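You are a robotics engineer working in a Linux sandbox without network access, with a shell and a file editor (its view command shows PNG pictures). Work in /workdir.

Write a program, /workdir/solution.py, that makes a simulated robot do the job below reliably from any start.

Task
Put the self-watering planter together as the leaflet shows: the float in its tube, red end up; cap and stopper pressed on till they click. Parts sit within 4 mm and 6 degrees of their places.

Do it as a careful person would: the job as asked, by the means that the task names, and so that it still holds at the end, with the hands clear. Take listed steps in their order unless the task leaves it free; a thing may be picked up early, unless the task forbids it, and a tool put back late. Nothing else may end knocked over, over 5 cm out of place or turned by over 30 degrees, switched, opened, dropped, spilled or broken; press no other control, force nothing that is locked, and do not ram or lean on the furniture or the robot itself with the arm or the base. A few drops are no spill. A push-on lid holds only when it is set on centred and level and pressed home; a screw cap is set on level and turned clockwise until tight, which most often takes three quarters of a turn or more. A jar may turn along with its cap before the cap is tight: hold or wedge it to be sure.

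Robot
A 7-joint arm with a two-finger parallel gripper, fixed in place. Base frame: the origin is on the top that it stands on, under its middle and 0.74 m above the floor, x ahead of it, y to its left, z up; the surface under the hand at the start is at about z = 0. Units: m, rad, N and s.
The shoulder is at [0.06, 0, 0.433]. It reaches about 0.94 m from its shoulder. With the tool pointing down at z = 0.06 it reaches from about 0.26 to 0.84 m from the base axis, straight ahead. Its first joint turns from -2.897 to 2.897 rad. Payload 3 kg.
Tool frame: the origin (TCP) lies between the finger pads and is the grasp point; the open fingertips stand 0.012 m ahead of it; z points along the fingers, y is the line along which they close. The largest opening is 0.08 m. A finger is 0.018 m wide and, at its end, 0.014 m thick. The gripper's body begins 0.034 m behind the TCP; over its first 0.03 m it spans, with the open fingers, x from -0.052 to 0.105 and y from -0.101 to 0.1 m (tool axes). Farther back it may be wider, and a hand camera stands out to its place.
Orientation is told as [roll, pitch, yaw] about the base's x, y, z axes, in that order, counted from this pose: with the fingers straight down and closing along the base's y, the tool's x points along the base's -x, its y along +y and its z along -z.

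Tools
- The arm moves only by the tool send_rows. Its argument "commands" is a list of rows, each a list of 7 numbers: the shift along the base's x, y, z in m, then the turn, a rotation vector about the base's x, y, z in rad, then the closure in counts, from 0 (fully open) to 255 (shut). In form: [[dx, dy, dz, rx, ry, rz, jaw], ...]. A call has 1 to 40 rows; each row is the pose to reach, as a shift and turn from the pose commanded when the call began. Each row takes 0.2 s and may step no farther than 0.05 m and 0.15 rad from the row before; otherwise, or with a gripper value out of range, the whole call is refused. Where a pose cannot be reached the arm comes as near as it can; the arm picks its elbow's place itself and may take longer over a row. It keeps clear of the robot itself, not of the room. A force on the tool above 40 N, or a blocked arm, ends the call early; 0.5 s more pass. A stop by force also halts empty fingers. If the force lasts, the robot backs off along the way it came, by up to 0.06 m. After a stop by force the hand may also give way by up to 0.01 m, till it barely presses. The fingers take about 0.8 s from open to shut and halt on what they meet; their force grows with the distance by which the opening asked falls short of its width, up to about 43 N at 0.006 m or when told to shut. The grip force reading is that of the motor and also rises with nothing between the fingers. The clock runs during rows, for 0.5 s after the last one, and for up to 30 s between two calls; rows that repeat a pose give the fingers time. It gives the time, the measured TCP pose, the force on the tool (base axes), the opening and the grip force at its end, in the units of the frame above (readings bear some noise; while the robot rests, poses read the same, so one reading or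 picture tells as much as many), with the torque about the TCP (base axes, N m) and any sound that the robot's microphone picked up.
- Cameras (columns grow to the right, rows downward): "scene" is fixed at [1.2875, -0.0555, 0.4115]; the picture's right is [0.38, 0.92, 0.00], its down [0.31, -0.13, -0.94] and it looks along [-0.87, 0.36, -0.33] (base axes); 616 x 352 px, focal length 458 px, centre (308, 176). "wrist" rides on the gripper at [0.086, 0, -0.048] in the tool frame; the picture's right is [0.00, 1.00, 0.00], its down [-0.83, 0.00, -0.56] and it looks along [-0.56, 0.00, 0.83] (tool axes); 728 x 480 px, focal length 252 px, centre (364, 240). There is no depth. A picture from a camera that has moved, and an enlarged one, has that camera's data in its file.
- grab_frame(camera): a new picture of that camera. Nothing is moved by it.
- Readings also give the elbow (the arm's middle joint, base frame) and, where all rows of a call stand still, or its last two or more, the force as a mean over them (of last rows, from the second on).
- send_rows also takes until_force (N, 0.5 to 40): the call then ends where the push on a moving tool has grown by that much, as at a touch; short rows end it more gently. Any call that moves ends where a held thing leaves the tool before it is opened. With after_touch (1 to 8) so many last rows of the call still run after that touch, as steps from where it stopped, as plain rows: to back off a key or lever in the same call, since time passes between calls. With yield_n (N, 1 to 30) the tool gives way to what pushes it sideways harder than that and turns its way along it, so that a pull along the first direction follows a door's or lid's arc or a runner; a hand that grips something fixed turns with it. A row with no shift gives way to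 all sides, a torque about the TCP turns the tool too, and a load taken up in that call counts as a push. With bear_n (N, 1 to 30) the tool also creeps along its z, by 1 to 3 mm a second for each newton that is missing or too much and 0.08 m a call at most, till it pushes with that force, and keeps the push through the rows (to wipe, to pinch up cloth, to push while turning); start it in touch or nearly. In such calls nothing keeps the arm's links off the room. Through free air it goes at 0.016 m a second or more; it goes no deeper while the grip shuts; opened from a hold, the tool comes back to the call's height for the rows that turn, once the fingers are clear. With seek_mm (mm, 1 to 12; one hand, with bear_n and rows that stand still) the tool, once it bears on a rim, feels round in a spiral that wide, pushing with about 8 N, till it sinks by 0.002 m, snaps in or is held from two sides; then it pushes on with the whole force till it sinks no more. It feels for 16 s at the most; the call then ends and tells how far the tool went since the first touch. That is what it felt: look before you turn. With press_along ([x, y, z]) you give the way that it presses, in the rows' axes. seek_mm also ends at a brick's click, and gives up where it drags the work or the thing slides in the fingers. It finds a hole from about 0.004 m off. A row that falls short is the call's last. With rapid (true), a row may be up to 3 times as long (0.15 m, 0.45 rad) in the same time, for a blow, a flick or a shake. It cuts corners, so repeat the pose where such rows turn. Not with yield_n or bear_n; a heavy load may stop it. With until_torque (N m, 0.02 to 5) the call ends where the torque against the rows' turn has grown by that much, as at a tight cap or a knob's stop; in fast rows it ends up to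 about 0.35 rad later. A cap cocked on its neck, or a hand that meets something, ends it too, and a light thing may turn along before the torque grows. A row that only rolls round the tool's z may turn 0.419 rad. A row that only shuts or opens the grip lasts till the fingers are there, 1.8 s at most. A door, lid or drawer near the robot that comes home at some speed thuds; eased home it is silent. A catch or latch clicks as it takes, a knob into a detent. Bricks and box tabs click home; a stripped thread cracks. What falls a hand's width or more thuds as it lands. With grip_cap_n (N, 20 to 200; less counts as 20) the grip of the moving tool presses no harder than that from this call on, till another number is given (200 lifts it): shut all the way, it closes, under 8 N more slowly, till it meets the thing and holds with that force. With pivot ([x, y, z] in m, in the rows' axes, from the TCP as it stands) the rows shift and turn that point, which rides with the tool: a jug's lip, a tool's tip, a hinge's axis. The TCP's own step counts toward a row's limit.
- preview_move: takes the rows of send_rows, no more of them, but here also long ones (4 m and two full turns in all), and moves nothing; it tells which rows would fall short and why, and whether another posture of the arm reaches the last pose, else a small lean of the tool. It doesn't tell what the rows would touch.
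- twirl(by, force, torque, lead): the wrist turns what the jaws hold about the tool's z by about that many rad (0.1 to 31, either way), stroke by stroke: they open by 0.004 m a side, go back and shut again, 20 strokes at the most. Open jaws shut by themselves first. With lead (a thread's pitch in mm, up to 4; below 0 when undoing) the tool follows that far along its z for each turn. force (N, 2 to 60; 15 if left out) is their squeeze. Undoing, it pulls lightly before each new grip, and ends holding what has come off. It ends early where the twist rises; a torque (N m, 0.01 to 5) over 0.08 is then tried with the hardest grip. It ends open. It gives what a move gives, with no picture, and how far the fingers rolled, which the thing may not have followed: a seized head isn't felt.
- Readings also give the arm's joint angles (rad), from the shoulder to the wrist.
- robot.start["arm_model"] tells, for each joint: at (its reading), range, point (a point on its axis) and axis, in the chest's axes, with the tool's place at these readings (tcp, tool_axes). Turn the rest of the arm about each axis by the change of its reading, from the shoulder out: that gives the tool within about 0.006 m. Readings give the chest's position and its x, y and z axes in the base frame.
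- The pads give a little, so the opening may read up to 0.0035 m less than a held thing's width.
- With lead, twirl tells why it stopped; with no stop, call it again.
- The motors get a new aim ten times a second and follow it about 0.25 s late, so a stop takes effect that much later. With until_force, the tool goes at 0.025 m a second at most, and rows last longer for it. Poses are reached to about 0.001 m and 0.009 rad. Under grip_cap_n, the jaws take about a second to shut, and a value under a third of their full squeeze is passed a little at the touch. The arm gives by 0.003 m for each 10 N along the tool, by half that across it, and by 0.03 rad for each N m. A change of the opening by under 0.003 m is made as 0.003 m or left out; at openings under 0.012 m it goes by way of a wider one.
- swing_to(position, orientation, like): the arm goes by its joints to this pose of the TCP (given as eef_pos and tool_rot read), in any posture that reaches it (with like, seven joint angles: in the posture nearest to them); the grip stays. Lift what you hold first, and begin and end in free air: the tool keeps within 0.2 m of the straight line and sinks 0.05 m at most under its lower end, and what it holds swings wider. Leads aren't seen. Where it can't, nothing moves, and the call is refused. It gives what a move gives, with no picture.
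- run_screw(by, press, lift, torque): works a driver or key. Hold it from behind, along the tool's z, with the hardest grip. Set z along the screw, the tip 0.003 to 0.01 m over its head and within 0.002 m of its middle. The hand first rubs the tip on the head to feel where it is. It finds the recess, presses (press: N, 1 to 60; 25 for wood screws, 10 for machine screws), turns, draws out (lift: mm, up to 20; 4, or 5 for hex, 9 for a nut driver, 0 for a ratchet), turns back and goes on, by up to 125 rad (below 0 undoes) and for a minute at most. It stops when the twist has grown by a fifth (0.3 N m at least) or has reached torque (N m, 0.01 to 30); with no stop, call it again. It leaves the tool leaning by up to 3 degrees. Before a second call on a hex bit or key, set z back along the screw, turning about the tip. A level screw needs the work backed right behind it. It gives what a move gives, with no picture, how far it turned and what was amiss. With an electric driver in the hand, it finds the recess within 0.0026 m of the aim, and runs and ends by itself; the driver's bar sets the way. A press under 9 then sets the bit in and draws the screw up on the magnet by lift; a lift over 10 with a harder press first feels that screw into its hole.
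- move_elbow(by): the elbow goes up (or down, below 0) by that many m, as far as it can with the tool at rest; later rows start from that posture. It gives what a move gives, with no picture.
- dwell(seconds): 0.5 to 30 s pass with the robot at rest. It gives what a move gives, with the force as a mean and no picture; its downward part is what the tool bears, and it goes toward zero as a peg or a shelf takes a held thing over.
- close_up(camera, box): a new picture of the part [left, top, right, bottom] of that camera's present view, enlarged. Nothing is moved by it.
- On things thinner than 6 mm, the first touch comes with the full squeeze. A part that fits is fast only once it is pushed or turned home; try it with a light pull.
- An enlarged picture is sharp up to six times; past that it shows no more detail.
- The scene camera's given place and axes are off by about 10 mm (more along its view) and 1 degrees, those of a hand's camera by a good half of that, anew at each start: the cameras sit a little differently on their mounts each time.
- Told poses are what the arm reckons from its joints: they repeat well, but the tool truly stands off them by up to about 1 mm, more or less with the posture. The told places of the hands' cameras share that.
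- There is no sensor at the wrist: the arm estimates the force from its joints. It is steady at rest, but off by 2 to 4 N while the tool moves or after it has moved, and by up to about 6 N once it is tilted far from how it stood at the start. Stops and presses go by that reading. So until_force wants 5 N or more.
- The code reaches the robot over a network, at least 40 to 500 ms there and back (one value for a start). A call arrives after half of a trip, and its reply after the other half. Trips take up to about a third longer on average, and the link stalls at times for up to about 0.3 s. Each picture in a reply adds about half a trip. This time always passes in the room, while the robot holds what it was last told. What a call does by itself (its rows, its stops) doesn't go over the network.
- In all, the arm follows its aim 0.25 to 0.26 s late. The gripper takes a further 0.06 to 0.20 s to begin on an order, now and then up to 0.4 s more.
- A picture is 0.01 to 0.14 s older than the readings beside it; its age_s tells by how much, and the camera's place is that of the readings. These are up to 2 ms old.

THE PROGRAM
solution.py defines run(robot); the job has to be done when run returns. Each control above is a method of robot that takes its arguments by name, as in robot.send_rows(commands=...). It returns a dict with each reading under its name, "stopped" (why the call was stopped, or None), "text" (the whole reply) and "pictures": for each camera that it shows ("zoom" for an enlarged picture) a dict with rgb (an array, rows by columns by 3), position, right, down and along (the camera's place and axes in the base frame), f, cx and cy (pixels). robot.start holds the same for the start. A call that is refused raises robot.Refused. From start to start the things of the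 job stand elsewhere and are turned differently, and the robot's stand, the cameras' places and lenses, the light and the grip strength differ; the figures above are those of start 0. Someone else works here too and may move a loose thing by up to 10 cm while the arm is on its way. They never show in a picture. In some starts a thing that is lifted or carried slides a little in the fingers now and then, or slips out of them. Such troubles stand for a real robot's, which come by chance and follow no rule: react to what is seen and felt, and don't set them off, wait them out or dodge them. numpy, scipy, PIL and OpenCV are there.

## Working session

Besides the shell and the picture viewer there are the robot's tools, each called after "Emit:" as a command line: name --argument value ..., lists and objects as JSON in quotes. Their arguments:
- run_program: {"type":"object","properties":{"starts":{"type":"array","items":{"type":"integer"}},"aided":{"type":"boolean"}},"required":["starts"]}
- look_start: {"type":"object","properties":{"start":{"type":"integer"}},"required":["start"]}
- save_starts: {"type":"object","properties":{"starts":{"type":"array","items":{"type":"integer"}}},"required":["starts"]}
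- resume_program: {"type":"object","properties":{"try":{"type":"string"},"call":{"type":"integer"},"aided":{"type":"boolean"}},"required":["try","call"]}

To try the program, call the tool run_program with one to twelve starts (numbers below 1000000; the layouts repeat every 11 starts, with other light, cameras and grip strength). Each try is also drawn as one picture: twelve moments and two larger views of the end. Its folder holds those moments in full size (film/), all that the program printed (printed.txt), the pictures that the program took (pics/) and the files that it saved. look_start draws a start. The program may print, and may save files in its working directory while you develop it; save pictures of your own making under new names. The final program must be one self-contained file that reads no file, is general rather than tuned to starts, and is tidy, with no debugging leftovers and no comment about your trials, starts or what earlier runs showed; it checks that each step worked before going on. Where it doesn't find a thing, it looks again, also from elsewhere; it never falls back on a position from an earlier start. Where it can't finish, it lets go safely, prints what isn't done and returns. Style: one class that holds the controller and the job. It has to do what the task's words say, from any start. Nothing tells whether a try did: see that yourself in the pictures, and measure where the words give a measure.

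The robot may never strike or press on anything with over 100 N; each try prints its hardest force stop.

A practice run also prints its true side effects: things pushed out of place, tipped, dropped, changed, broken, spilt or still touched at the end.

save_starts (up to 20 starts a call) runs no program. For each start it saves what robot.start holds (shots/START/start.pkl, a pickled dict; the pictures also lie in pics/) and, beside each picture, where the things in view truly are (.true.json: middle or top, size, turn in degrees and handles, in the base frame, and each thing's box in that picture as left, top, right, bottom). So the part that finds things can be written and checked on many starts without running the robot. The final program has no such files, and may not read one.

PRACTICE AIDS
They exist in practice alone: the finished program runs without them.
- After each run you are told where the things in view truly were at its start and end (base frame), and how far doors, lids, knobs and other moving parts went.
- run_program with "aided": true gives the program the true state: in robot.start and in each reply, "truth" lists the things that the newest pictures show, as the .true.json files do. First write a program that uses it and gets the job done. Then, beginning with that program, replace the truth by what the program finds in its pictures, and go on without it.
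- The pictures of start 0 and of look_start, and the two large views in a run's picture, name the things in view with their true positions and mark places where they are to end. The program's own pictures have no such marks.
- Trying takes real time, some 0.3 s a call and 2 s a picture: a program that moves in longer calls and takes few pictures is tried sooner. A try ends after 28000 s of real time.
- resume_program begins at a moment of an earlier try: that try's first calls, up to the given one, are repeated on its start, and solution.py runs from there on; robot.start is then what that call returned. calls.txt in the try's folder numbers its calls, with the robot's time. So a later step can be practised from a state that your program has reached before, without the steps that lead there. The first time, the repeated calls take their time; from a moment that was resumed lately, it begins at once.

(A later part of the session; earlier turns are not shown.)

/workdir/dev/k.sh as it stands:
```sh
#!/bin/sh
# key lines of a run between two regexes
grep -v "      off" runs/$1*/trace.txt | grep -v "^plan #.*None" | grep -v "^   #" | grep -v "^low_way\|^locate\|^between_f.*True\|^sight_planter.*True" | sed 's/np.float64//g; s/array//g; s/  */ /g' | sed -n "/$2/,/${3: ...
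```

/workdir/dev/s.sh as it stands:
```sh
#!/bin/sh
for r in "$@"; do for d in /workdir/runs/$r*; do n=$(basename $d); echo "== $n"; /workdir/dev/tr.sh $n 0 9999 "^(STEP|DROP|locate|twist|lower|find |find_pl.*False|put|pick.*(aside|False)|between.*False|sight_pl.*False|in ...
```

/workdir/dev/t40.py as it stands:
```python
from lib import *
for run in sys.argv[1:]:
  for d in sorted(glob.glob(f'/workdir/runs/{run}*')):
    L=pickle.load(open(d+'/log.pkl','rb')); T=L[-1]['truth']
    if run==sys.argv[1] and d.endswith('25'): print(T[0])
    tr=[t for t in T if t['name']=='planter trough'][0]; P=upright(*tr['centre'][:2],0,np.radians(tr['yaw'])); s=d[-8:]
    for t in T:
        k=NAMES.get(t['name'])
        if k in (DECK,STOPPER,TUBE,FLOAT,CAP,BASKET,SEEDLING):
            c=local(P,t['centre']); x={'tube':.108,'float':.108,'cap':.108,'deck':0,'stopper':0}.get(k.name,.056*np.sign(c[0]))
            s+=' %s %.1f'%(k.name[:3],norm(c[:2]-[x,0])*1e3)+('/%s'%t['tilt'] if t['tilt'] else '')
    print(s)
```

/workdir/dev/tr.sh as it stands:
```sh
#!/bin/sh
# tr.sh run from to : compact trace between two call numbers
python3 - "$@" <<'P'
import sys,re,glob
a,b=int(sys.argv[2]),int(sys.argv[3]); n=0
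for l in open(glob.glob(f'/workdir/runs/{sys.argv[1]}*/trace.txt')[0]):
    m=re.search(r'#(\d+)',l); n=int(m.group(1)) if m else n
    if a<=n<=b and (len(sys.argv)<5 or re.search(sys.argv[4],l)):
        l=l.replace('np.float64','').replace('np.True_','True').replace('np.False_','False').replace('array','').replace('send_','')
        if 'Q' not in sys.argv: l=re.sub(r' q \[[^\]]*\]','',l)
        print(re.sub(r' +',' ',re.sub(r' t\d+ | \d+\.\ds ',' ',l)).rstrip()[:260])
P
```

```bash
cd /workdir && (cd dev; python3 t40.py 073); dev/s.sh 073_start255 073_start262 073_start260 | cut -c1-2600
```

```text
start253 dec 1.0 tub 1.1 flo 2.4 bas 1.0 see 1.0 bas 1.4 see 1.0 sto 1.0 cap 1.1
start254 dec 1.0 tub 2.3 flo 2.3 bas 1.0 see 1.0 bas 0.0 see 1.0 sto 1.0 cap 2.3
start255 dec 1.0 tub 1.1 flo 0.4 bas 1.1 see 1.1 bas 1.1 see 0.9 sto 1.0 cap 1.1
start256 dec 1.0 tub 1.3 flo 0.6 bas 1.1 see 2.1 bas 1.3 see 0.9 sto 1.0 cap 1.3
start257 dec 1.4 tub 2.1 flo 1.9 bas 2.6 see 4.8 bas 2.0 see 1.0 sto 1.4 cap 2.1
start258 dec 1.4 tub 2.2 flo 3.2 bas 2.1 see 1.1 bas 1.9 see 1.9 sto 1.4 cap 2.2
start259 dec 1.4 tub 2.4 flo 2.4 bas 1.1 see 2.1 bas 1.6 see 2.0 sto 1.4 cap 2.4
start260 dec 1.4 tub 0.4 flo 0.8 bas 0.8 see 1.5 bas 2.1 see 2.6 sto 1.4 cap 0.4
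start261 dec 1.0 tub 1.7 flo 1.8 bas 1.6 see 1.4 bas 0.5 see 1.5 sto 1.0 cap 1.7
start262 dec 1.4 tub 1.4 flo 1.9 bas 0.6 see 2.0 bas 0.5 see 1.0 sto 1.4 cap 1.4
start263 dec 1.0 tub 1.5 flo 1.5 bas 1.1 see 2.1 bas 1.2 see 0.8 sto 1.0 cap 1.5
== 073_start255
 #91deck: [0.7 0.4 1. ] #110stopper: [-0.3 0.3 -2.4] #131tube: L 0.44 [0.643 0.235 0.052] 0 L 0.35 [0.643 0.243 0.052] 0 L 0.17 [0.882 0.295 0.024] 86 L 0.19 [0.688 0.188 0.015] 86 L 0.35 [0.854 0.458 0.052] 0 L 0.35 [0.671 0.226 0.061] 0 L 0.35 [0.581 0.301 0.015] 86 L 0.34 [0.581 0.306 0.015] 86 L 0.21 [0.282 0.298 0.052] 0 L 0.41 [0.22 0.498 0.015] 86 L 0.16 [ 0.79 -0.157 0.015] 86 L 0.19 [ 0.572 -0.143 0.015] 86 L 0.18 [ 0.125 -0.14 0.052] 0 L 0.32 [-0.031 0.524 0.015] 86 L 0.3 [0.092 0.472 0.052] 0 L 0.17 [-0.023 -0.114 0.015] 86 find #288  tube err[-2.3 0.1 -9. ] L 0.89 [0.645 0.235 0.061] 0 find #302  tube err[ 0. -0.4 0. ] [-0.3 0. -0.8] #319float: [-0. 0. 30.7] #336cap: [-0.2 0. 0.4] #357basket: L 0.96 [0.635 0.315 0.032] 0 find #371  basket err[ 0.4 -0.3 0. ] [-0.1 0. 0.5] #388basket: [-0.1 0.2 -0.8] #405seedling: [-0.5 0.2 -0.2] inspect #422  seedling err[-1.2 0.8 0.8] dyaw0.4 #422seedling: [-0.1 0.4 -1. ] inspect #441  seedling err[0. 0.9 1. ] dyaw-0.9 inspect #447  seedling err[-0.5 0.7 0.8] dyaw-0.1 inspect #450  seedling err[-0.5 0.3 0.9] dyaw0.1 
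== 073_start262
 #26deck: [0.7 2.2 2.9] #51stopper: [ 0. -0.6 0.5] #71tube: [-0.2 0.3 1.6] #88float: [-0.3 -0.7 30.6] #105cap: [ 0.7 -0.1 2.2] #125basket: [ 0.9 -0.4 0.9] #142basket: between_fingers #149 False basket err[ 3.5 -0. -0. ] L 0.77 [0.709 0.315 0.032] 0 find #161  basket err[ 1.5 0.2 -0. ] [-0.5 0.8 3.3] #177seedling: #188 LEFT L 0.6 [0.457 0.293 0.099] 53 find #202  seedling err[0.8 0.5 1.7] dyaw0.9 tilt52.5/53 noplan pick #211  seedling aside [0.3 0.5 3.2] L 0.66 [0.561 0.103 0.022] 79 find #229  seedling err[0.5 0.6 2.4] dyaw38.8 tilt79.5/84 L 0.64 [0.561 0.102 0.022] 79 find #243  seedling err[1.3 0.3 2.4] dyaw39.0 tilt79.5/84 pick #252  seedling aside [ 0.2 -0.5 1.8] L 0.7 [0.527 0.089 0.047] 0 find #272  seedling err[0.8 0.2 0.3] dyaw0.3 [-0.1 -0.2 4.8] inspect #289  seedling err[-1.1 0.9 2. ] dyaw-0.2 inspect #298  seedling err[ 0.7 -0.7 2.3] dyaw0.4 #298seedling: [-0.7 0.4 4.3] inspect #316  seedling err[-1.2 -0.3 1.7] dyaw0.2 inspect #322  seedling err[1.1 1. 2.5] dyaw-0.3 inspect #325  seedling err[1.4 1.3 1.7] dyaw1.0 
== 073_start260
 #30deck: between_fingers #43 False deck err[-0.9 0.4 -0. ] dyaw0.3 L 0.94 [-0.022 0.223 0.012] 0 find #56  deck err[-0.8 0.4 0.4] dyaw0.4 between_fingers #64 False deck err[-0.9 1.2 0.4] dyaw0.2 L 0.95 [-0.022 0.224 0.013] 0 find #77  deck err[-0.7 1.3 0.9] dyaw0.3 [-0.4 0.6 0.7] #94stopper: [ 0.3 0.8 -2.1] #115tube: [ 0.8 0.8 -0.4] #132float: [ 0.4 0.2 30.7] #149cap: [ 0.2 0.2 -0.1] #167basket: [-0.5 0.7 -0.8] #184basket: [-0.6 -0.3 -1.1] #201seedling: [0.2 0.1 3.9] inspect #220  seedling err[-1.3 3.3 1. ] dyaw0.2 inspect #229  seedling err[0.3 1.8 0.9] dyaw0.2 #229seedling: [-0.4 -0.4 5.1] inspect #251  seedling err[-1.1 2.6 0.8] dyaw0.4 inspect #254  seedling err[-1.3 2.6 1. ] dyaw0.1 inspect #257  seedling err[-0.9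 1.9 0.8] dyaw0.4 
```

```bash
cd /workdir && W=200 N=70 dev/k.sh 073_start257 'STEP' | grep -v "^plan\|^pick\|^insert\|^press_h" | cut -c1-150; grep "^sight_planter" runs/073_start257/trace.txt | cut -c1-110
```

```text
STEP #31 deck
refresh #35 0.2s (True, 'deck@[0.08 0.269 0.012] err[ 0.7 -1.3 0. ] dyaw0.3 tilt0.0/0')
sight_load #43 0.0s ('deck@[0.404 0.261 0.107] err[ 0.4 -1.2 0.3] dyaw0.1 tilt0.5/0', (0.98))
lower #45 0.0s (True, 'deck', ([ 0.4, -0.3, -0. ]), 0, ([1.36, 0.69, 0. ]))
inspect #48 0.1s (np.True_, 'deck@[0.404 0.261 0.07 ] err[ 0.4 -1.4 0.2] dyaw0.4 tilt0.0/0', ([ 0.5, -0.2, 0.2]))
STEP #48 stopper
refresh #52 0.2s (True, 'stopper@[0.835 0.233 0.021] err[-0.1 -1.8 -0. ] tilt0.0/0')
sight_load #61 0.1s ('stopper@[0.404 0.261 0.119] err[-1. -0.8 -1.4] tilt4.7/0', (0.94))
lower #69 0.0s (True, 'stopper', ([-0.8, -0. , -2.2]), 0, ([ 1.1 , -0.51, 0. ]))
inspect #72 0.1s (True, 'stopper@[0.404 0.261 0.085] err[ 0.1 -0.7 1.2] tilt0.0/0', ([-0.8, 0.1, 0. ]))
STEP #72 tube
refresh #79 0.2s (True, 'tube@[0.646 0.234 0.061] err[ 0.6 -0.5 0. ] tilt0.0/0')
sight_load #87 0.0s ('tube@[0.511 0.281 0.14 ] err[ 0.8 -0.4 -0.2] tilt0.4/0', (0.8))
lower #89 0.0s (True, 'tube', ([-0.7, 0.2, 0.3]), 0, ([0.05, 0. , 0. ]))
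inspect #92 0.1s (True, 'tube@[0.511 0.281 0.062] err[ 0.7 -0.3 -0.3] tilt0.0/0', ([-0.6, 0.4, 0. ]))
STEP #92 float
refresh #96 0.3s (True, 'float@[0.705 0.234 0.053] err[ 0.5 -0.6 0. ] tilt0.0/0')
sight_load #104 0.0s ('float@[0.51 0.28 0.183] err[ 0.1 -0.5 0.3] tilt1.1/0', (0.85))
lower #106 0.0s (True, 'float', ([-0.6, -0.4, 30.7]), 31, ([ 0.05, -0.14, -0. ]))
inspect #109 0.1s (True, 'float@[0.51 0.28 0.058] err[ 0.3 -0.6 -0.3] tilt0.0/0', ([-0.6, -0.4, 0. ]))
STEP #109 cap
refresh #113 0.2s (True, 'cap@[0.77 0.234 0.016] err[ 0.2 -1.3 0. ] tilt0.0/0')
sight_load #121 0.0s ('cap@[0.511 0.281 0.146] err[-0.2 -1.3 -0.5] tilt0.2/0', (1.0))
lower #124 0.0s (True, 'cap', ([0.3, 0.2, 0.2]), 0, ([ 0.97, -0.12, -0. ]))
inspect #127 0.1s (True, 'cap@[0.511 0.281 0.111] err[-0.2 -0.9 -0.3] tilt0.0/0', ([0.3, 0.2, 0. ]))
STEP #127 basket
refresh #131 0.2s (True, 'basket@[0.636 0.314 0.032] err[ 0.8 -0.7 -0.1] tilt0.0/0')
sight_load #139 0.0s ('basket@[0.461 0.272 0.111] err[ 0.7 0.5 -1. ] tilt0.4/0', (0.88))
lower #141 0.0s (True, 'basket', ([ 0.8, 0.1, -0.8]), 0, ([ 0.97, -0.13, 0. ]))
inspect #144 0.1s (True, 'basket@[0.461 0.272 0.051] err[1.1 0.5 0.2] tilt0.0/0', ([ 0.9, -0. , 0. ]))
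STEP #144 basket
refresh #148 0.2s (True, 'basket@[0.709 0.313 0.032] err[ 1.5 -1.7 -0.1] tilt0.0/0')
sight_load #156 0.0s ('basket@[0.349 0.25 0.111] err[ 0.2 -0.7 -1.4] tilt0.9/1', (0.85))
lower #158 0.0s (True, 'basket', ([-0.1, 0.4, -1.2]), 0, ([2.41, 0.11, 0. ]))
inspect #161 0.1s (True, 'basket@[0.35 0.25 0.051] err[ 0.4 -0.9 0.2] tilt0.0/0', ([0. , 0.4, 0. ]))
STEP #161 seedling
refresh #165 0.4s (True, 'seedling@[0.776 0.314 0.056] err[ 0.5 -1.3 0.2] dyaw-82.4 tilt0.0/0')
sight_load #173 0.6s ('seedling@[0.461 0.271 0.147] err[ 0.4 -0.3 -0.3] dyaw-82.7 tilt0.4/0', (0.55))
lower #175 0.0s (True, 'seedling', ([-0.8, -0.3, 0.2]), 0, ([1.1 , 0.01, 0. ]))
inspect #178 0.1s (True, 'seedling@[0.461 0.27 0.079] err[-0.1 -1. 0.3] dyaw1.7 tilt0.0/0', ([-0.9, -1. , -0.2]))
nudge #186 9.6s (True, ([ 0. , 0. , 0. , -1.468, 0. , 0. ]), 'seedling@[0.462 0.27 0.079] err[ 0.6 -1.5 0.3] dyaw-82.4 tilt0.0/0')
inspect #187 0.1s (True, 'seedling@[0.462 0.269 0.079] err[-0.1 -0.9 0.1] dyaw0.8 tilt0.0/0', ([-0. , -2. , -0.3]))
STEP #187 seedling
sight_planter #43 0.0s (np.True_, 'trough@[0.404 0.261 0.035] err[ 0.8 -1.3  0. ] dyaw-0.7 tilt0.0/0')
sight_planter #61 0.0s (np.True_, 'deck@[0.405 0.261 0.07 ] err[ 0.9 -0.6  0.2] dyaw0.4 tilt0.0/0')
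sight_planter #87 0.1s (np.True_, 'deck@[0.405 0.261 0.07 ] err[ 1.2 -1.   0.2] dyaw-0.7 tilt0.0/0')
sight_planter #104 0.1s (np.True_, 'deck@[0.405 0.261 0.07 ] err[1.4 0.  0.2] dyaw-0.6 tilt0.0/0')
sight_planter #121 0.1s (np.True_, 'deck@[0.405 0.261 0.07 ] err[ 1.1 -0.3  0.2] dyaw-0.4 tilt0.0/0')
sight_planter #139 0.1s (np.True_, 'deck@[0.405 0.261 0.07 ] err[1.2 0.  0.2] dyaw-0.3 tilt0.0/0')
sight_planter #156 0.1s (np.True_, 'deck@[0.406 0.26  0.07 ] err[ 1.5 -1.1  0.2] dyaw-0.5 tilt0.0/0')
sight_planter #173 0.1s (np.True_, 'deck@[0.406 0.261 0.07 ] err[ 1.7 -0.3  0.2] dyaw-0.4 tilt0.0/0')
sight_planter #201 0.1s (np.True_, 'deck@[0.406 0.26  0.07 ] err[ 1.9 -0.6  0.2] dyaw-0.4 tilt0.0/0')
```

```bash
cd /workdir; ls; wc -l src/*.py; cat dev/drops.txt; ls dev; ls runs | tail -5
```

```text
__pycache__
dev
mk.sh
mont.py
pics
runs
shots
solution.py
src
src_025
src_029
src_031
src_033
src_039
src_044
src_045
src_046
src_062
src_069
start0
v
   303 src/a_geometry.py
   249 src/b_parts.py
   470 src/c_vision.py
  1178 src/d_job.py
  2200 total
{}
base.py
bench.py
crop.py
drops.txt
e1.py
e2.py
e3.py
e4.py
e5.py
e6.py
e7.py
ed.py
exp1.py
exp_head.py
k.sh
last_dev.py
leaf_fit.py
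lib.py
m1.py
m2.py
m3.py
m4.py
map.py
mount_truth.py
mv.py
off.py
pad_fit.py
pad_view.py
pics.py
probe8.py
recal.py
resume.txt
room.py
s.sh
seed_eval.py
seed_views.py
show.py
slides.py
slips.py
sum.py
t1.py
t10.py
t11.py
t12.py
t13.py
t14.py
t15.py
t16.py
t17.py
t18.py
t19.py
t2.py
t20.py
t21.py
t22.py
t23.py
t24.py
t25.py
t26.py
t27.py
t28.py
t29.py
t3.py
t30.py
t31.py
t32.py
t33.py
t34.py
t35.py
t36.py
t37.py
t38.py
t39.py
t4.py
t40.py
t41.py
t42.py
t43.py
t44.py
t45.py
t46.py
t47.py
t48.py
t49.py
t5.py
t50.py
t51.py
t52.py
t53.py
t54.py
t55.py
t6.py
t60.py
t61.py
t62.py
t63.py
t64.py
t65.py
t66.py
t67.py
t68.py
t69.py
t7.py
t70.py
t71.py
t72.py
t8.py
t80.py
t81.py
t9.py
tr.sh
trace.py
trace.txt
v.sh
073_start259
073_start260
073_start261
073_start262
073_start263
```

```bash
cd /workdir; sed -n 1,420p src/d_job.py
```

```text
# ---------------------------------------------------------------- the job

POSE_SCALE = np.array([1, 1, 1, 0.15, 0.15, 0.15])
LEAST_RELEASE_COST = 1.0
WIDE_BERTH, NARROW_BERTH = 0.015, 0.004  # how far the hand keeps from things that are not of the job
FEELING_SPOTS = np.vstack([np.zeros(3), ring(0.0017, 0, count=6), ring(0.0033, 0, count=12)])


def among(pose, poses):
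    """How many of the poses are much like this one."""
    return sum(norm((pose - other) * POSE_SCALE) < 0.04 for other in poses)


def thing(number, kind):
    """place is where it was last known to be, origin where it was last taken from; carrier is what it is built into."""
    return SimpleNamespace(number=number, part=kind, place=None, origin=None, carrier=None, missing=True, takes=0)


def seat(kind, carrier, offset, depth=0.0, drop=(0, 0), clicks=False, rest=np.eye(4)):
    """Where a part goes in its carrier's frame, how deep it goes in, and from how far above it may be let go.

    Without a carrier it is a place on the table, where the part is to lie as rest tells.
    """
    return SimpleNamespace(part=kind, carrier=carrier, offset=frame(offset), depth=depth, drop=drop, clicks=clicks,
                           rest=rest)


def seat_place(target, spin=0.0):
    place = target.offset @ upright(0, 0, 0, spin) @ target.rest
    return target.carrier.place @ place if target.carrier else place


def askew(place, target):
    """How far a part at a place is turned in its seat."""
    symmetry = target.carrier and target.part.symmetry
    return wrap(heading(place) - heading(seat_place(target)), symmetry) if symmetry else 0.0


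class PlanterAssembler:
    def __init__(self, robot):
        self.robot = robot
        self.reading = robot.start
        self.pose = self.measured_pose(None)
        self.jaw = 0.0
        self.clicked = False
        picture = robot.start['pictures']['wrist']
        self.gains = colour_cast(picture['rgb'])
        self.mount = np.eye(4)
        self.camera = np.linalg.inv(tool_frame(self.pose)) @ make_view(picture, 1, self.mount).told
        self.things = [thing(*entry) for entry in enumerate((TROUGH, DECK, STOPPER, CAP, FLOAT, BOARD, TUBE,
                                                             BASKET, BASKET, SEEDLING, SEEDLING))]
        self.trough, self.deck, self.stopper, self.cap, self.float, self.board, self.tube = self.things[:7]
        self.clutter = np.zeros((0, 3))
        self.berth = WIDE_BERTH
        self.row = np.eye(4)
        self.bumps = []
        self.fumbles = []
        self.lowest = 0.0
        self.held = None
        self.grasp = None
        self.width = None

    # ------------------------------------------------------------ moving

    def measured_pose(self, yaw):
        return pose_of(tool_frame(np.r_[self.reading['eef_pos'], self.reading['tool_rot'][::-1]]), yaw)

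    def rows_to(self, poses):
        start, rows, before = tool_frame(self.pose), [], np.zeros(3)
        for tool in map(tool_frame, poses):
            rotvec = Rotation.from_matrix(tool[:3, :3] @ start[:3, :3].T).as_rotvec()
            laps = [rotvec * (1 + lap * 2 * np.pi / (norm(rotvec) + 1e-9)) for lap in (0, -1, 1)]
            before = min(laps, key=lambda option: norm(option - before))
            rows.append([float(value) for value in (*(tool[:3, 3] - start[:3, 3]), *before, self.jaw)])
        return rows

    def send(self, poses, **options):
        """One call of rows; True where the hand got to the last pose, with its load if it had one."""
        self.reading = self.robot.send_rows(commands=self.rows_to(poses), **options)
        self.clicked |= any(sound in str(self.reading.get('heard')) for sound in ('snap', 'click'))
        self.pose, stopped = self.measured_pose(self.pose[3]), self.reading['stopped']
        if self.held and (self.reading['finger_gap'] < self.width - 0.009 or 'left the' in str(stopped)):
            self.held.place, self.held.missing, self.held = self.load_place(), True, None
            self.grip(self.width + 0.007)
            return False
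        return not stopped and norm((self.pose - poses[-1]) * POSE_SCALE) < 0.008

    def move(self, poses, step=0.04, **options):
        """Goes through the poses, halting briefly at corners; False where it was stopped."""
        legs = [self.pose, *poses]
        rows = []
        for index, (a, b) in enumerate(itertools.pairwise(legs)):
            rows += spread([a, b], step, 0.12)
            ahead = (legs[index + 2] - b)[:3] if index + 2 < len(legs) else (a - b)[:3]
            if ahead @ (b - a)[:3] < 0.7 * norm(ahead) * norm((b - a)[:3]):
                rows.append(b)
        while rows:
            count = min(40, int((np.cumsum(abs(np.diff([self.pose, *rows], axis=0))[:, 3:].sum(1)) < 2.8).sum()))
            if not self.send(rows[:count], **options):
                return False
            rows = rows[count:]
        return True

    def follow(self, route):
        """Takes a route through free air; where the arm meets something, it backs off and shuns that place."""
        path, load = spread([self.pose, *route], 0.01, 0.05), self.held
        if self.move(route, 0.02 if load else 0.045):
            return True
        if self.reading['stopped'] and self.held is load:
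            index = int(np.argmin(norm((path - self.pose) * POSE_SCALE)))
            self.bumps.append(path[min(index + 2, len(path) - 1)])
            self.move([path[max(index - 6, 0)]], 0.02)
        return False

    def unwind(self, patience=1.0):
        """Where the arm is wound round its pole, leans far back or has rolled over, swings it to rights; True if so.

        It does so in free air, well before the row if it can get there.
        """
        joints, wound = self.reading['joint angles'], behind_pole(self.reading['elbow'], self.pose[:3])
        twist = max(-joints[1] / 0.7, abs(joints[2]) / 1.7, abs(joints[4]) / 1.6, -joints[5] / 0.3)
        if self.held or not (wound or twist > patience):
            return False
        if wound:
            self.follow(round_back(self.pose))
        rests = {bearing: SHOULDER + turn(bearing * UP) @ [0.42, 0, -0.1] for bearing in np.arange(-0.9, 1, 0.3)}
        here = azimuth(self.pose)
        bearings = sorted(rests, key=lambda at: max(local(self.row, rests[at])[1], -0.2) + 0.01 * abs(at - here))
        goals = (np.r_[swung(self.pose, to)[:2], max(self.pose[2], z), swung(self.pose, to)[3:]]
                 for to, z in ((bearings[0], 0.26), (bearings[0], 0.2), (bearings[0], 0.15), (here, 0.3)))
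        route = None if wound else next(filter(None, map(self.route_to, goals)), None)
        return bool(route and self.follow(route) or self.pose[2] > 0.25) and any(
            self.swing(rests[bearing], bearing) for bearing in bearings * (9 if wound else 1))

    def swing(self, position, bearing):
        """Goes by the joints to an easy posture; False where the arm finds no way there."""
        try:
            self.reading = self.robot.swing_to(position=position.tolist(), orientation=[0, 0, float(bearing)],
                                               like=[float(bearing), *EASY_POSTURE])
        except self.robot.Refused:
            return False
        self.pose = self.measured_pose(None)
        return True

    def creep(self, pose, step, force):
        """Goes toward a pose till it touches something; a stop counts only once a second start gets no farther."""
        load = self.held
        for attempt in range(8):
            before = self.pose
            if self.move([before, pose], step, until_force=force + 2 * (attempt > 1)) or self.held is not load:
                return
            if attempt and norm((self.pose - before)[:3]) < 0.002 or norm((self.pose - pose)[:3]) < 0.005:
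                return

    def grip(self, opening):
        self.jaw = float(255 * (1 - min(opening, 0.08) / 0.08))
        self.send([self.pose])

    def in_reach(self, poses):
        try:
            return not self.robot.preview_move(commands=self.rows_to(poses)).get('would fall short')
        except self.robot.Refused:
            return False

    def load_place(self):
        return tool_frame(self.pose) @ self.grasp

    # ------------------------------------------------------------ planning

    def strain(self, pose):
        """As strain, but out of bounds too where the wrist would touch something, or the arm has met something."""
        return strain(pose, self.row) + 2 * (self.crowds_wrist(pose, 0) or among(pose, self.bumps))

    def crowds_wrist(self, pose, margin):
        """Whether anything comes nearer to the wrist than by that margin."""
        wrist = wrist_balls(pose) + [0, 0, 0, margin]
        if any(norm(self.clutter - ball[:3]).min(initial=ball[2]) < ball[3] for ball in wrist):
            return True
        return (wrist[:, 2] - wrist[:, 3]).min() < 0.15 and any(
            distance(item.place, item.part.bounds, wrist, 0.06 + margin) < 0 for item in self.things
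            if not item.missing and item is not self.held)

    def obstacles(self, without=(), near=None):
        points = np.vstack([ROBOT_SKIN] + [apply(item.place, item.part.skin) for item in self.things
                                           if not item.missing and item not in (*without, self.held)])
        points = np.vstack([balls(points, 0.0), balls(self.clutter, self.berth)])
        return points if near is None else points[norm(points[:, :3] - near[:3]) < 0.33]

    def bodies(self, opening, load=None):
        """load: (part, its frame in the tool's) of what the hand carries."""
        return hand_bodies(opening, self.camera) + ([(load[1], load[0].bounds)] if load else [])

    def ground(self, point):
        """The level of what lies under a point."""
        tops = [(self.board, 0.009)] + [(self.deck, 0.063)] * bool(self.deck.carrier)
        return max([0.0] + [level for item, level in tops if not item.missing
                            and (abs(local(item.place, point[:3])) < item.part.bounds[0, 1])[:2].all()])

    def routes(self, start, goal, opening, load=None, without=()):
        """Ways between two poses, up, round and down, that keep clear of everything.

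        The empty hand may pass the robot itself about as closely as it stands at the start.
        """
        obstacles, hand, loaded = self.obstacles(without), self.bodies(opening), self.bodies(opening, load)
        if not load:
            obstacles[:len(ROBOT_SKIN), 3] = clearance(start, hand, obstacles[:len(ROBOT_SKIN)], floor=False) - 0.02
        least, bound = max(goal[2], self.lowest), max(1, self.strain(start) + 0.1)
        base = max(start[2], least)
        above = np.arange(base, max(base, 0.4) + 0.01, 0.015 if load else 0.03)
        below = np.arange(least, base - 0.03, 0.03)
        ceiling = next((z for z in np.arange(start[2], 0.5, 0.02)
                        if self.strain(np.r_[start[:2], z + 0.02, start[3:]]) >= bound), np.inf)
        for heights, detour in itertools.product((above, below), DETOURS):
            for height in heights:
                ends = [np.r_[pose[:2], height, pose[3:]] for pose in (start, goal)]
                middle = detour(*ends)
                ends[0][2] = min(height, ceiling)
                level = [ends[0], *middle, ends[1]]
                legs = (([ends[0], *level], loaded, 0.012),
                        ([start, ends[0]], loaded if height < base else hand, -0.001),
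                        ([ends[1], goal], loaded, -0.001))
                if all(self.strain(pose) < bound and clearance(pose, bodies, obstacles) > room
                       for leg, bodies, room in legs for pose in spread(leg, 0.02, 0.15)):
                    yield [*level, goal]
                    break

    def route_to(self, goal, then=(), first=()):
        """A way to a pose, by those in first, after which the arm can also follow the poses in then; or None."""
        start, load = [self.pose, *first][-1], self.held and (self.held.part, self.grasp)
        routes = ([*first, *route] for route in self.routes(start, goal, self.reading['finger_gap'], load))
        return next((route for route in routes if self.in_reach([*route, *then])), None)

    def low_way(self, goal):
        """Poses that take the load toward a goal at about its present level, so that it would not fall far."""
        obstacles, bodies, ways = self.obstacles(), self.bodies(self.width, (self.held.part, self.grasp)), [[self.pose]]

        def free(pose):
            return self.strain(pose) < 0.8 and clearance(pose, bodies, obstacles) > 0.012

        def cost(way):
            return norm((way[-1] - goal) * [1, 1, 0, 0.04, 0.04, 0.04]) + 2 * way[-1][2]

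        for rise, aside, angles in itertools.product((0, 0.02), (0, 0.05, 0.1, 0.15), (goal[3:], self.pose[3:])):
            start = shifted(self.pose, rise * UP)
            ways.append([self.pose, start])
            for corner in (start, np.r_[goal[:2], start[2], angles]):
                leg = [ways[-1][-1], shifted(corner, -aside * self.row[:3, 1])]
                ways[-1].append([leg[0], *itertools.takewhile(free, spread(leg, 0.02, 0.15))][-1])
        return min(ways, key=cost)[1:]

    def approaches(self, pose, bodies, obstacles, floor=True):
        """(clearance, direction) of the better of two ways to leave a pose: straight up, or back along the fingers."""
        least = clearance(pose, bodies, obstacles, 0.012, floor)
        if least < 0.001:
            return least, UP
        ways = []
        for way in (UP, -tool_frame(pose)[:3, 2]):
            ways.append((min(least, *(clearance(shifted(pose, way * back), bodies, obstacles, 0.012)
                                      for back in (0.012, 0.026, 0.04, 0.055, 0.07))), way))
            if ways[-1][0] > least - 0.001:
                break
        return max(ways, key=lambda entry: entry[0])

    def holds(self, item):
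        """The ways to take a thing, each with a cost."""
        kind, found = item.part, []
        obstacles, others = (self.obstacles(without, item.place[:3, 3]) for without in ([], [item]))
        for hold in grips(kind, item.place, self.ground(apply(item.place, kind.middle))):
            effort = self.strain(hold.pose)
            for spare in (0.018, 0.009) if effort < 1 else ():
                opening = min(hold.span + spare, 0.08)
                room, way = self.approaches(hold.pose, self.bodies(opening), obstacles)
                if room > 0.001:
                    room = clearance(hold.pose, self.bodies(opening), others, 0.012)
                    cost = (hold.cost + 3 * effort ** 2 + 30 * (0.018 - spare) + 0.012 / (room + 0.001)
                            + 0.1 * abs(hold.pose[3] - self.pose[3]) + 1.5 * among(hold.pose, self.fumbles))
                    found.append(SimpleNamespace(**{**vars(hold), 'cost': cost}, opening=opening, way=way, release=None,
                                                 hover=shifted(hold.pose, 0.055 * way)))
                    if room > 0.008:
                        break
        return found

    def releases(self, item, grasp, width, target, yaw):
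        """The ways to put a thing that is held so into its seat, the cheapest first; yaw is the hand's before.

        Only with a thing that is in the hand already may the fingers graze it as they leave.
        """
        kind, found = item.part, []
        obstacles = self.obstacles([item], seat_place(target)[:3, 3])
        drops = np.linspace(*target.drop, min(int(np.ptp(target.drop) / 0.003), 6) + 1)
        for spin in np.arange(48) * np.pi / 24 if kind is not DECK or not target.carrier else [0]:
            place = seat_place(target, spin)
            home = pose_of(place @ np.linalg.inv(grasp))
            if abs(home[4:]).max() > 1.2 or self.strain(home) > 1:
                continue
            if not target.carrier and distance(place, kind.bounds, obstacles) < 0.012:
                continue
            for graze, drop, spare in itertools.product((0.001, 0.006) if item is self.held else (0.001,), drops,
                                                        (0.018, 0.007) if kind is SEEDLING else (0.007,)):
                pose, bodies = shifted(home, drop * UP), self.bodies(width + spare)
                room = clearance(pose, bodies, obstacles, 0.012)
                if room > 0.0015:
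                    own = [balls(apply(tool_frame(at) @ grasp, kind.skin), -graze) for at in (pose, home)]
                    free, way = self.approaches(pose, bodies, np.vstack([obstacles, *own]))
                    if free > 0.001:
                        cost = (3 * self.strain(pose) ** 2 + 0.012 / (room + 0.001) + 100 * (drop - drops[0])
                                + 0.25 * abs(pose[3] - yaw) + 5 * (abs(askew(place, target)) > 0.1)
                                + 2 * (graze > 0.001) + 2 * (not target.carrier and self.crowds_wrist(pose, 0.05)))
                        found.append(SimpleNamespace(pose=pose, way=way, spin=spin, drop=drop, opening=width + spare,
                                                     hover=shifted(home, (target.depth + 0.025) * UP), cost=cost))
                        break
        return sorted(found, key=lambda release: release.cost)

    def way_out(self, item, hold):
        """Poses that lift a grasped thing, out from under the robot's plate if need be; or None."""
        pose = hold.pose
        if item.part is not DECK:
            return [shifted(pose, (0.045 if item.part in (TUBE, FLOAT) else 0.018) * UP)]
        if norm(self.trough.place[:2, 3] - pose[:2]) < 0.1:
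            return [shifted(pose, 0.05 * UP)]
        obstacles, loaded = self.obstacles([item], pose), self.bodies(hold.width, (item.part, hold.grasp))

        def judge(cell, path):
            step = pose + np.r_[cell * [0.01, 0.01, 0.014, 0.08], 0, 0]
            room = clearance(step, loaded, obstacles, 0.012) if cell[2] > 0 and self.strain(step) < 1 else 0
            return (-step[2] - 4 * room, step) if room > (0.004 if path else 0.001) else None

        return next((path for path in best_first([(0, 0, 1, 0)], judge, 900) if path[-1][2] > pose[2] + 0.09), None)

    def plan(self, item, target, holds):
        """The cheapest hold with which the arm can take a thing to its seat, with the way there; or None."""
        holds, known, tries = [copy.copy(hold) for hold in holds], {}, 0
        while holds and tries < 30:
            hold = min(holds, key=lambda option: option.cost)
            if hold.release is None:
                key = tuple(hold.grasp[:3].round(3).flat)
                if key not in known:
                    known[key] = self.releases(item, hold.grasp, hold.width, target, hold.pose[3])
                if known[key]:
                    hold.release = known[key][0]
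                    hold.cost += hold.release.cost - LEAST_RELEASE_COST
                    continue
            else:
                tries, hold.target = tries + 1, target
                if self.complete(item, hold):
                    return hold
                for other in holds:
                    other.cost += 1.5 * (norm((other.pose - hold.pose)[3:5] * [1, 2]) < 0.3)
            holds = [other for other in holds if other is not hold]
        return None

    def complete(self, item, hold):
        """Finds the ways to a hold and from there to its release; False where the arm can't follow any."""
        hold.lift = self.way_out(item, hold)
        if hold.lift:
            onward = self.routes(hold.lift[-1], hold.release.hover, hold.width, (item.part, hold.grasp), [item])
            for hold.route, carry in zip(self.routes(self.pose, hold.hover, hold.opening), itertools.cycle(onward)):
                if self.in_reach([*hold.route, hold.pose, *hold.lift, *carry, hold.release.pose]):
                    return True
        return False

    def tow_paths(self, hole):
        """Ways to drag the lying deck by a hole, first those that leave its neck in the open and in reach."""
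        place, bodies, others = self.deck.place, self.bodies(0.08), self.obstacles([self.deck])
        robot_skin, around = cKDTree(ROBOT_SKIN), cKDTree(others[:, :2])
        tight = distance(place, DECK.bounds, others, 0.012) - 0.004

        def judge(cell, path):
            where = apply(place, [hole, 0, 0])[:2] + 0.012 * cell[:2]
            pose = pose_of(tool_frame(hooked(*where, *0.12 * cell[2:])), path[-1].pose[3] if path else None)
            deck = towed(path[-1].deck if path else place, hole, where)
            if (not 0.3 < abs(pose[5]) < 0.65 or self.strain(pose) > 0.9 or wrist_bend(pose) < 0.15
                    or clearance(pose, bodies, others[:0]) < 0.001 or robot_skin.query(arm_joints(pose)[1])[0] < 0.074
                    or path and climbs(pose, unit(np.r_[where - path[-1].where, 0]))):
                return None
            room = (clearance(pose, bodies, others, floor=False) if path
                    else self.approaches(pose, bodies, others, floor=False)[0])
            if room < 0.007 or distance(deck, DECK.bounds, others) < tight:
                return None
            lack = max(0.075 - around.query(deck[:2, 3])[0], 0) + 0.3 * max(abs(azimuth(deck[:2, 3])) - 2.3, 0)
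            return lack - 2 * room, SimpleNamespace(pose=pose, where=where, deck=deck, lack=lack)

        starts, paths = itertools.product([0], [0], range(52), range(-4, 6), (-5, -4, -3, 3, 4, 5)), []
        for path in best_first(starts, judge, 9000):
            paths.append(path)
            if not path[-1].lack:
                break
        return sorted((path for path in paths if path[0].lack - path[-1].lack > 0.02), key=lambda path: path[-1].lack)

    def plan_tow(self, hole):
        """The best way in which the arm can drag the deck to where the hand has room to take its neck; or None."""
        bodies, others, barred = self.bodies(0.08), self.obstacles([self.deck]), []
        for path in self.tow_paths(hole):
            pose, *drag = (step.pose for step in path)
            if len(barred) > 15 or any(among(step.pose, barred) for step in path):
                continue
            (_, way), (room, back) = (self.approaches(at, bodies, others, False) for at in (pose, drag[-1]))
            if room < 0.007:
                continue
            hover, stages = shifted(pose, 0.055 * way), [pose, *drag[::4], drag[-1]]
            route = self.route_to(hover, stages)
            if route:
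                return SimpleNamespace(pose=pose, hover=hover, route=route, lift=drag, way=back, opening=0.08,
                                       target=None, spot=[hole, 0, 0], trail=[step.deck for step in path])
            route = self.route_to(hover, [pose])
            barred.append(next((stage for count, stage in enumerate(stages, 1)
                                if not (route and self.in_reach(route + stages[:count]))), pose))
        return None

    def ways_into_open(self, item):
        """(gain in room, length, direction) of the straight ways along which a lying thing is free to be pushed."""
        skin, others = apply(item.place, item.part.skin), self.obstacles([item], item.place[:3, 3])
        walls = others[others[:, 2] > self.ground(skin.mean(0)) + 0.005]
        around, tight = cKDTree(walls[:, :2]), min(distance(item.place, item.part.bounds, walls), 0) - 0.004

        def free(shift):
            return distance(frame(shift) @ item.place, item.part.bounds, walls) > tight
```

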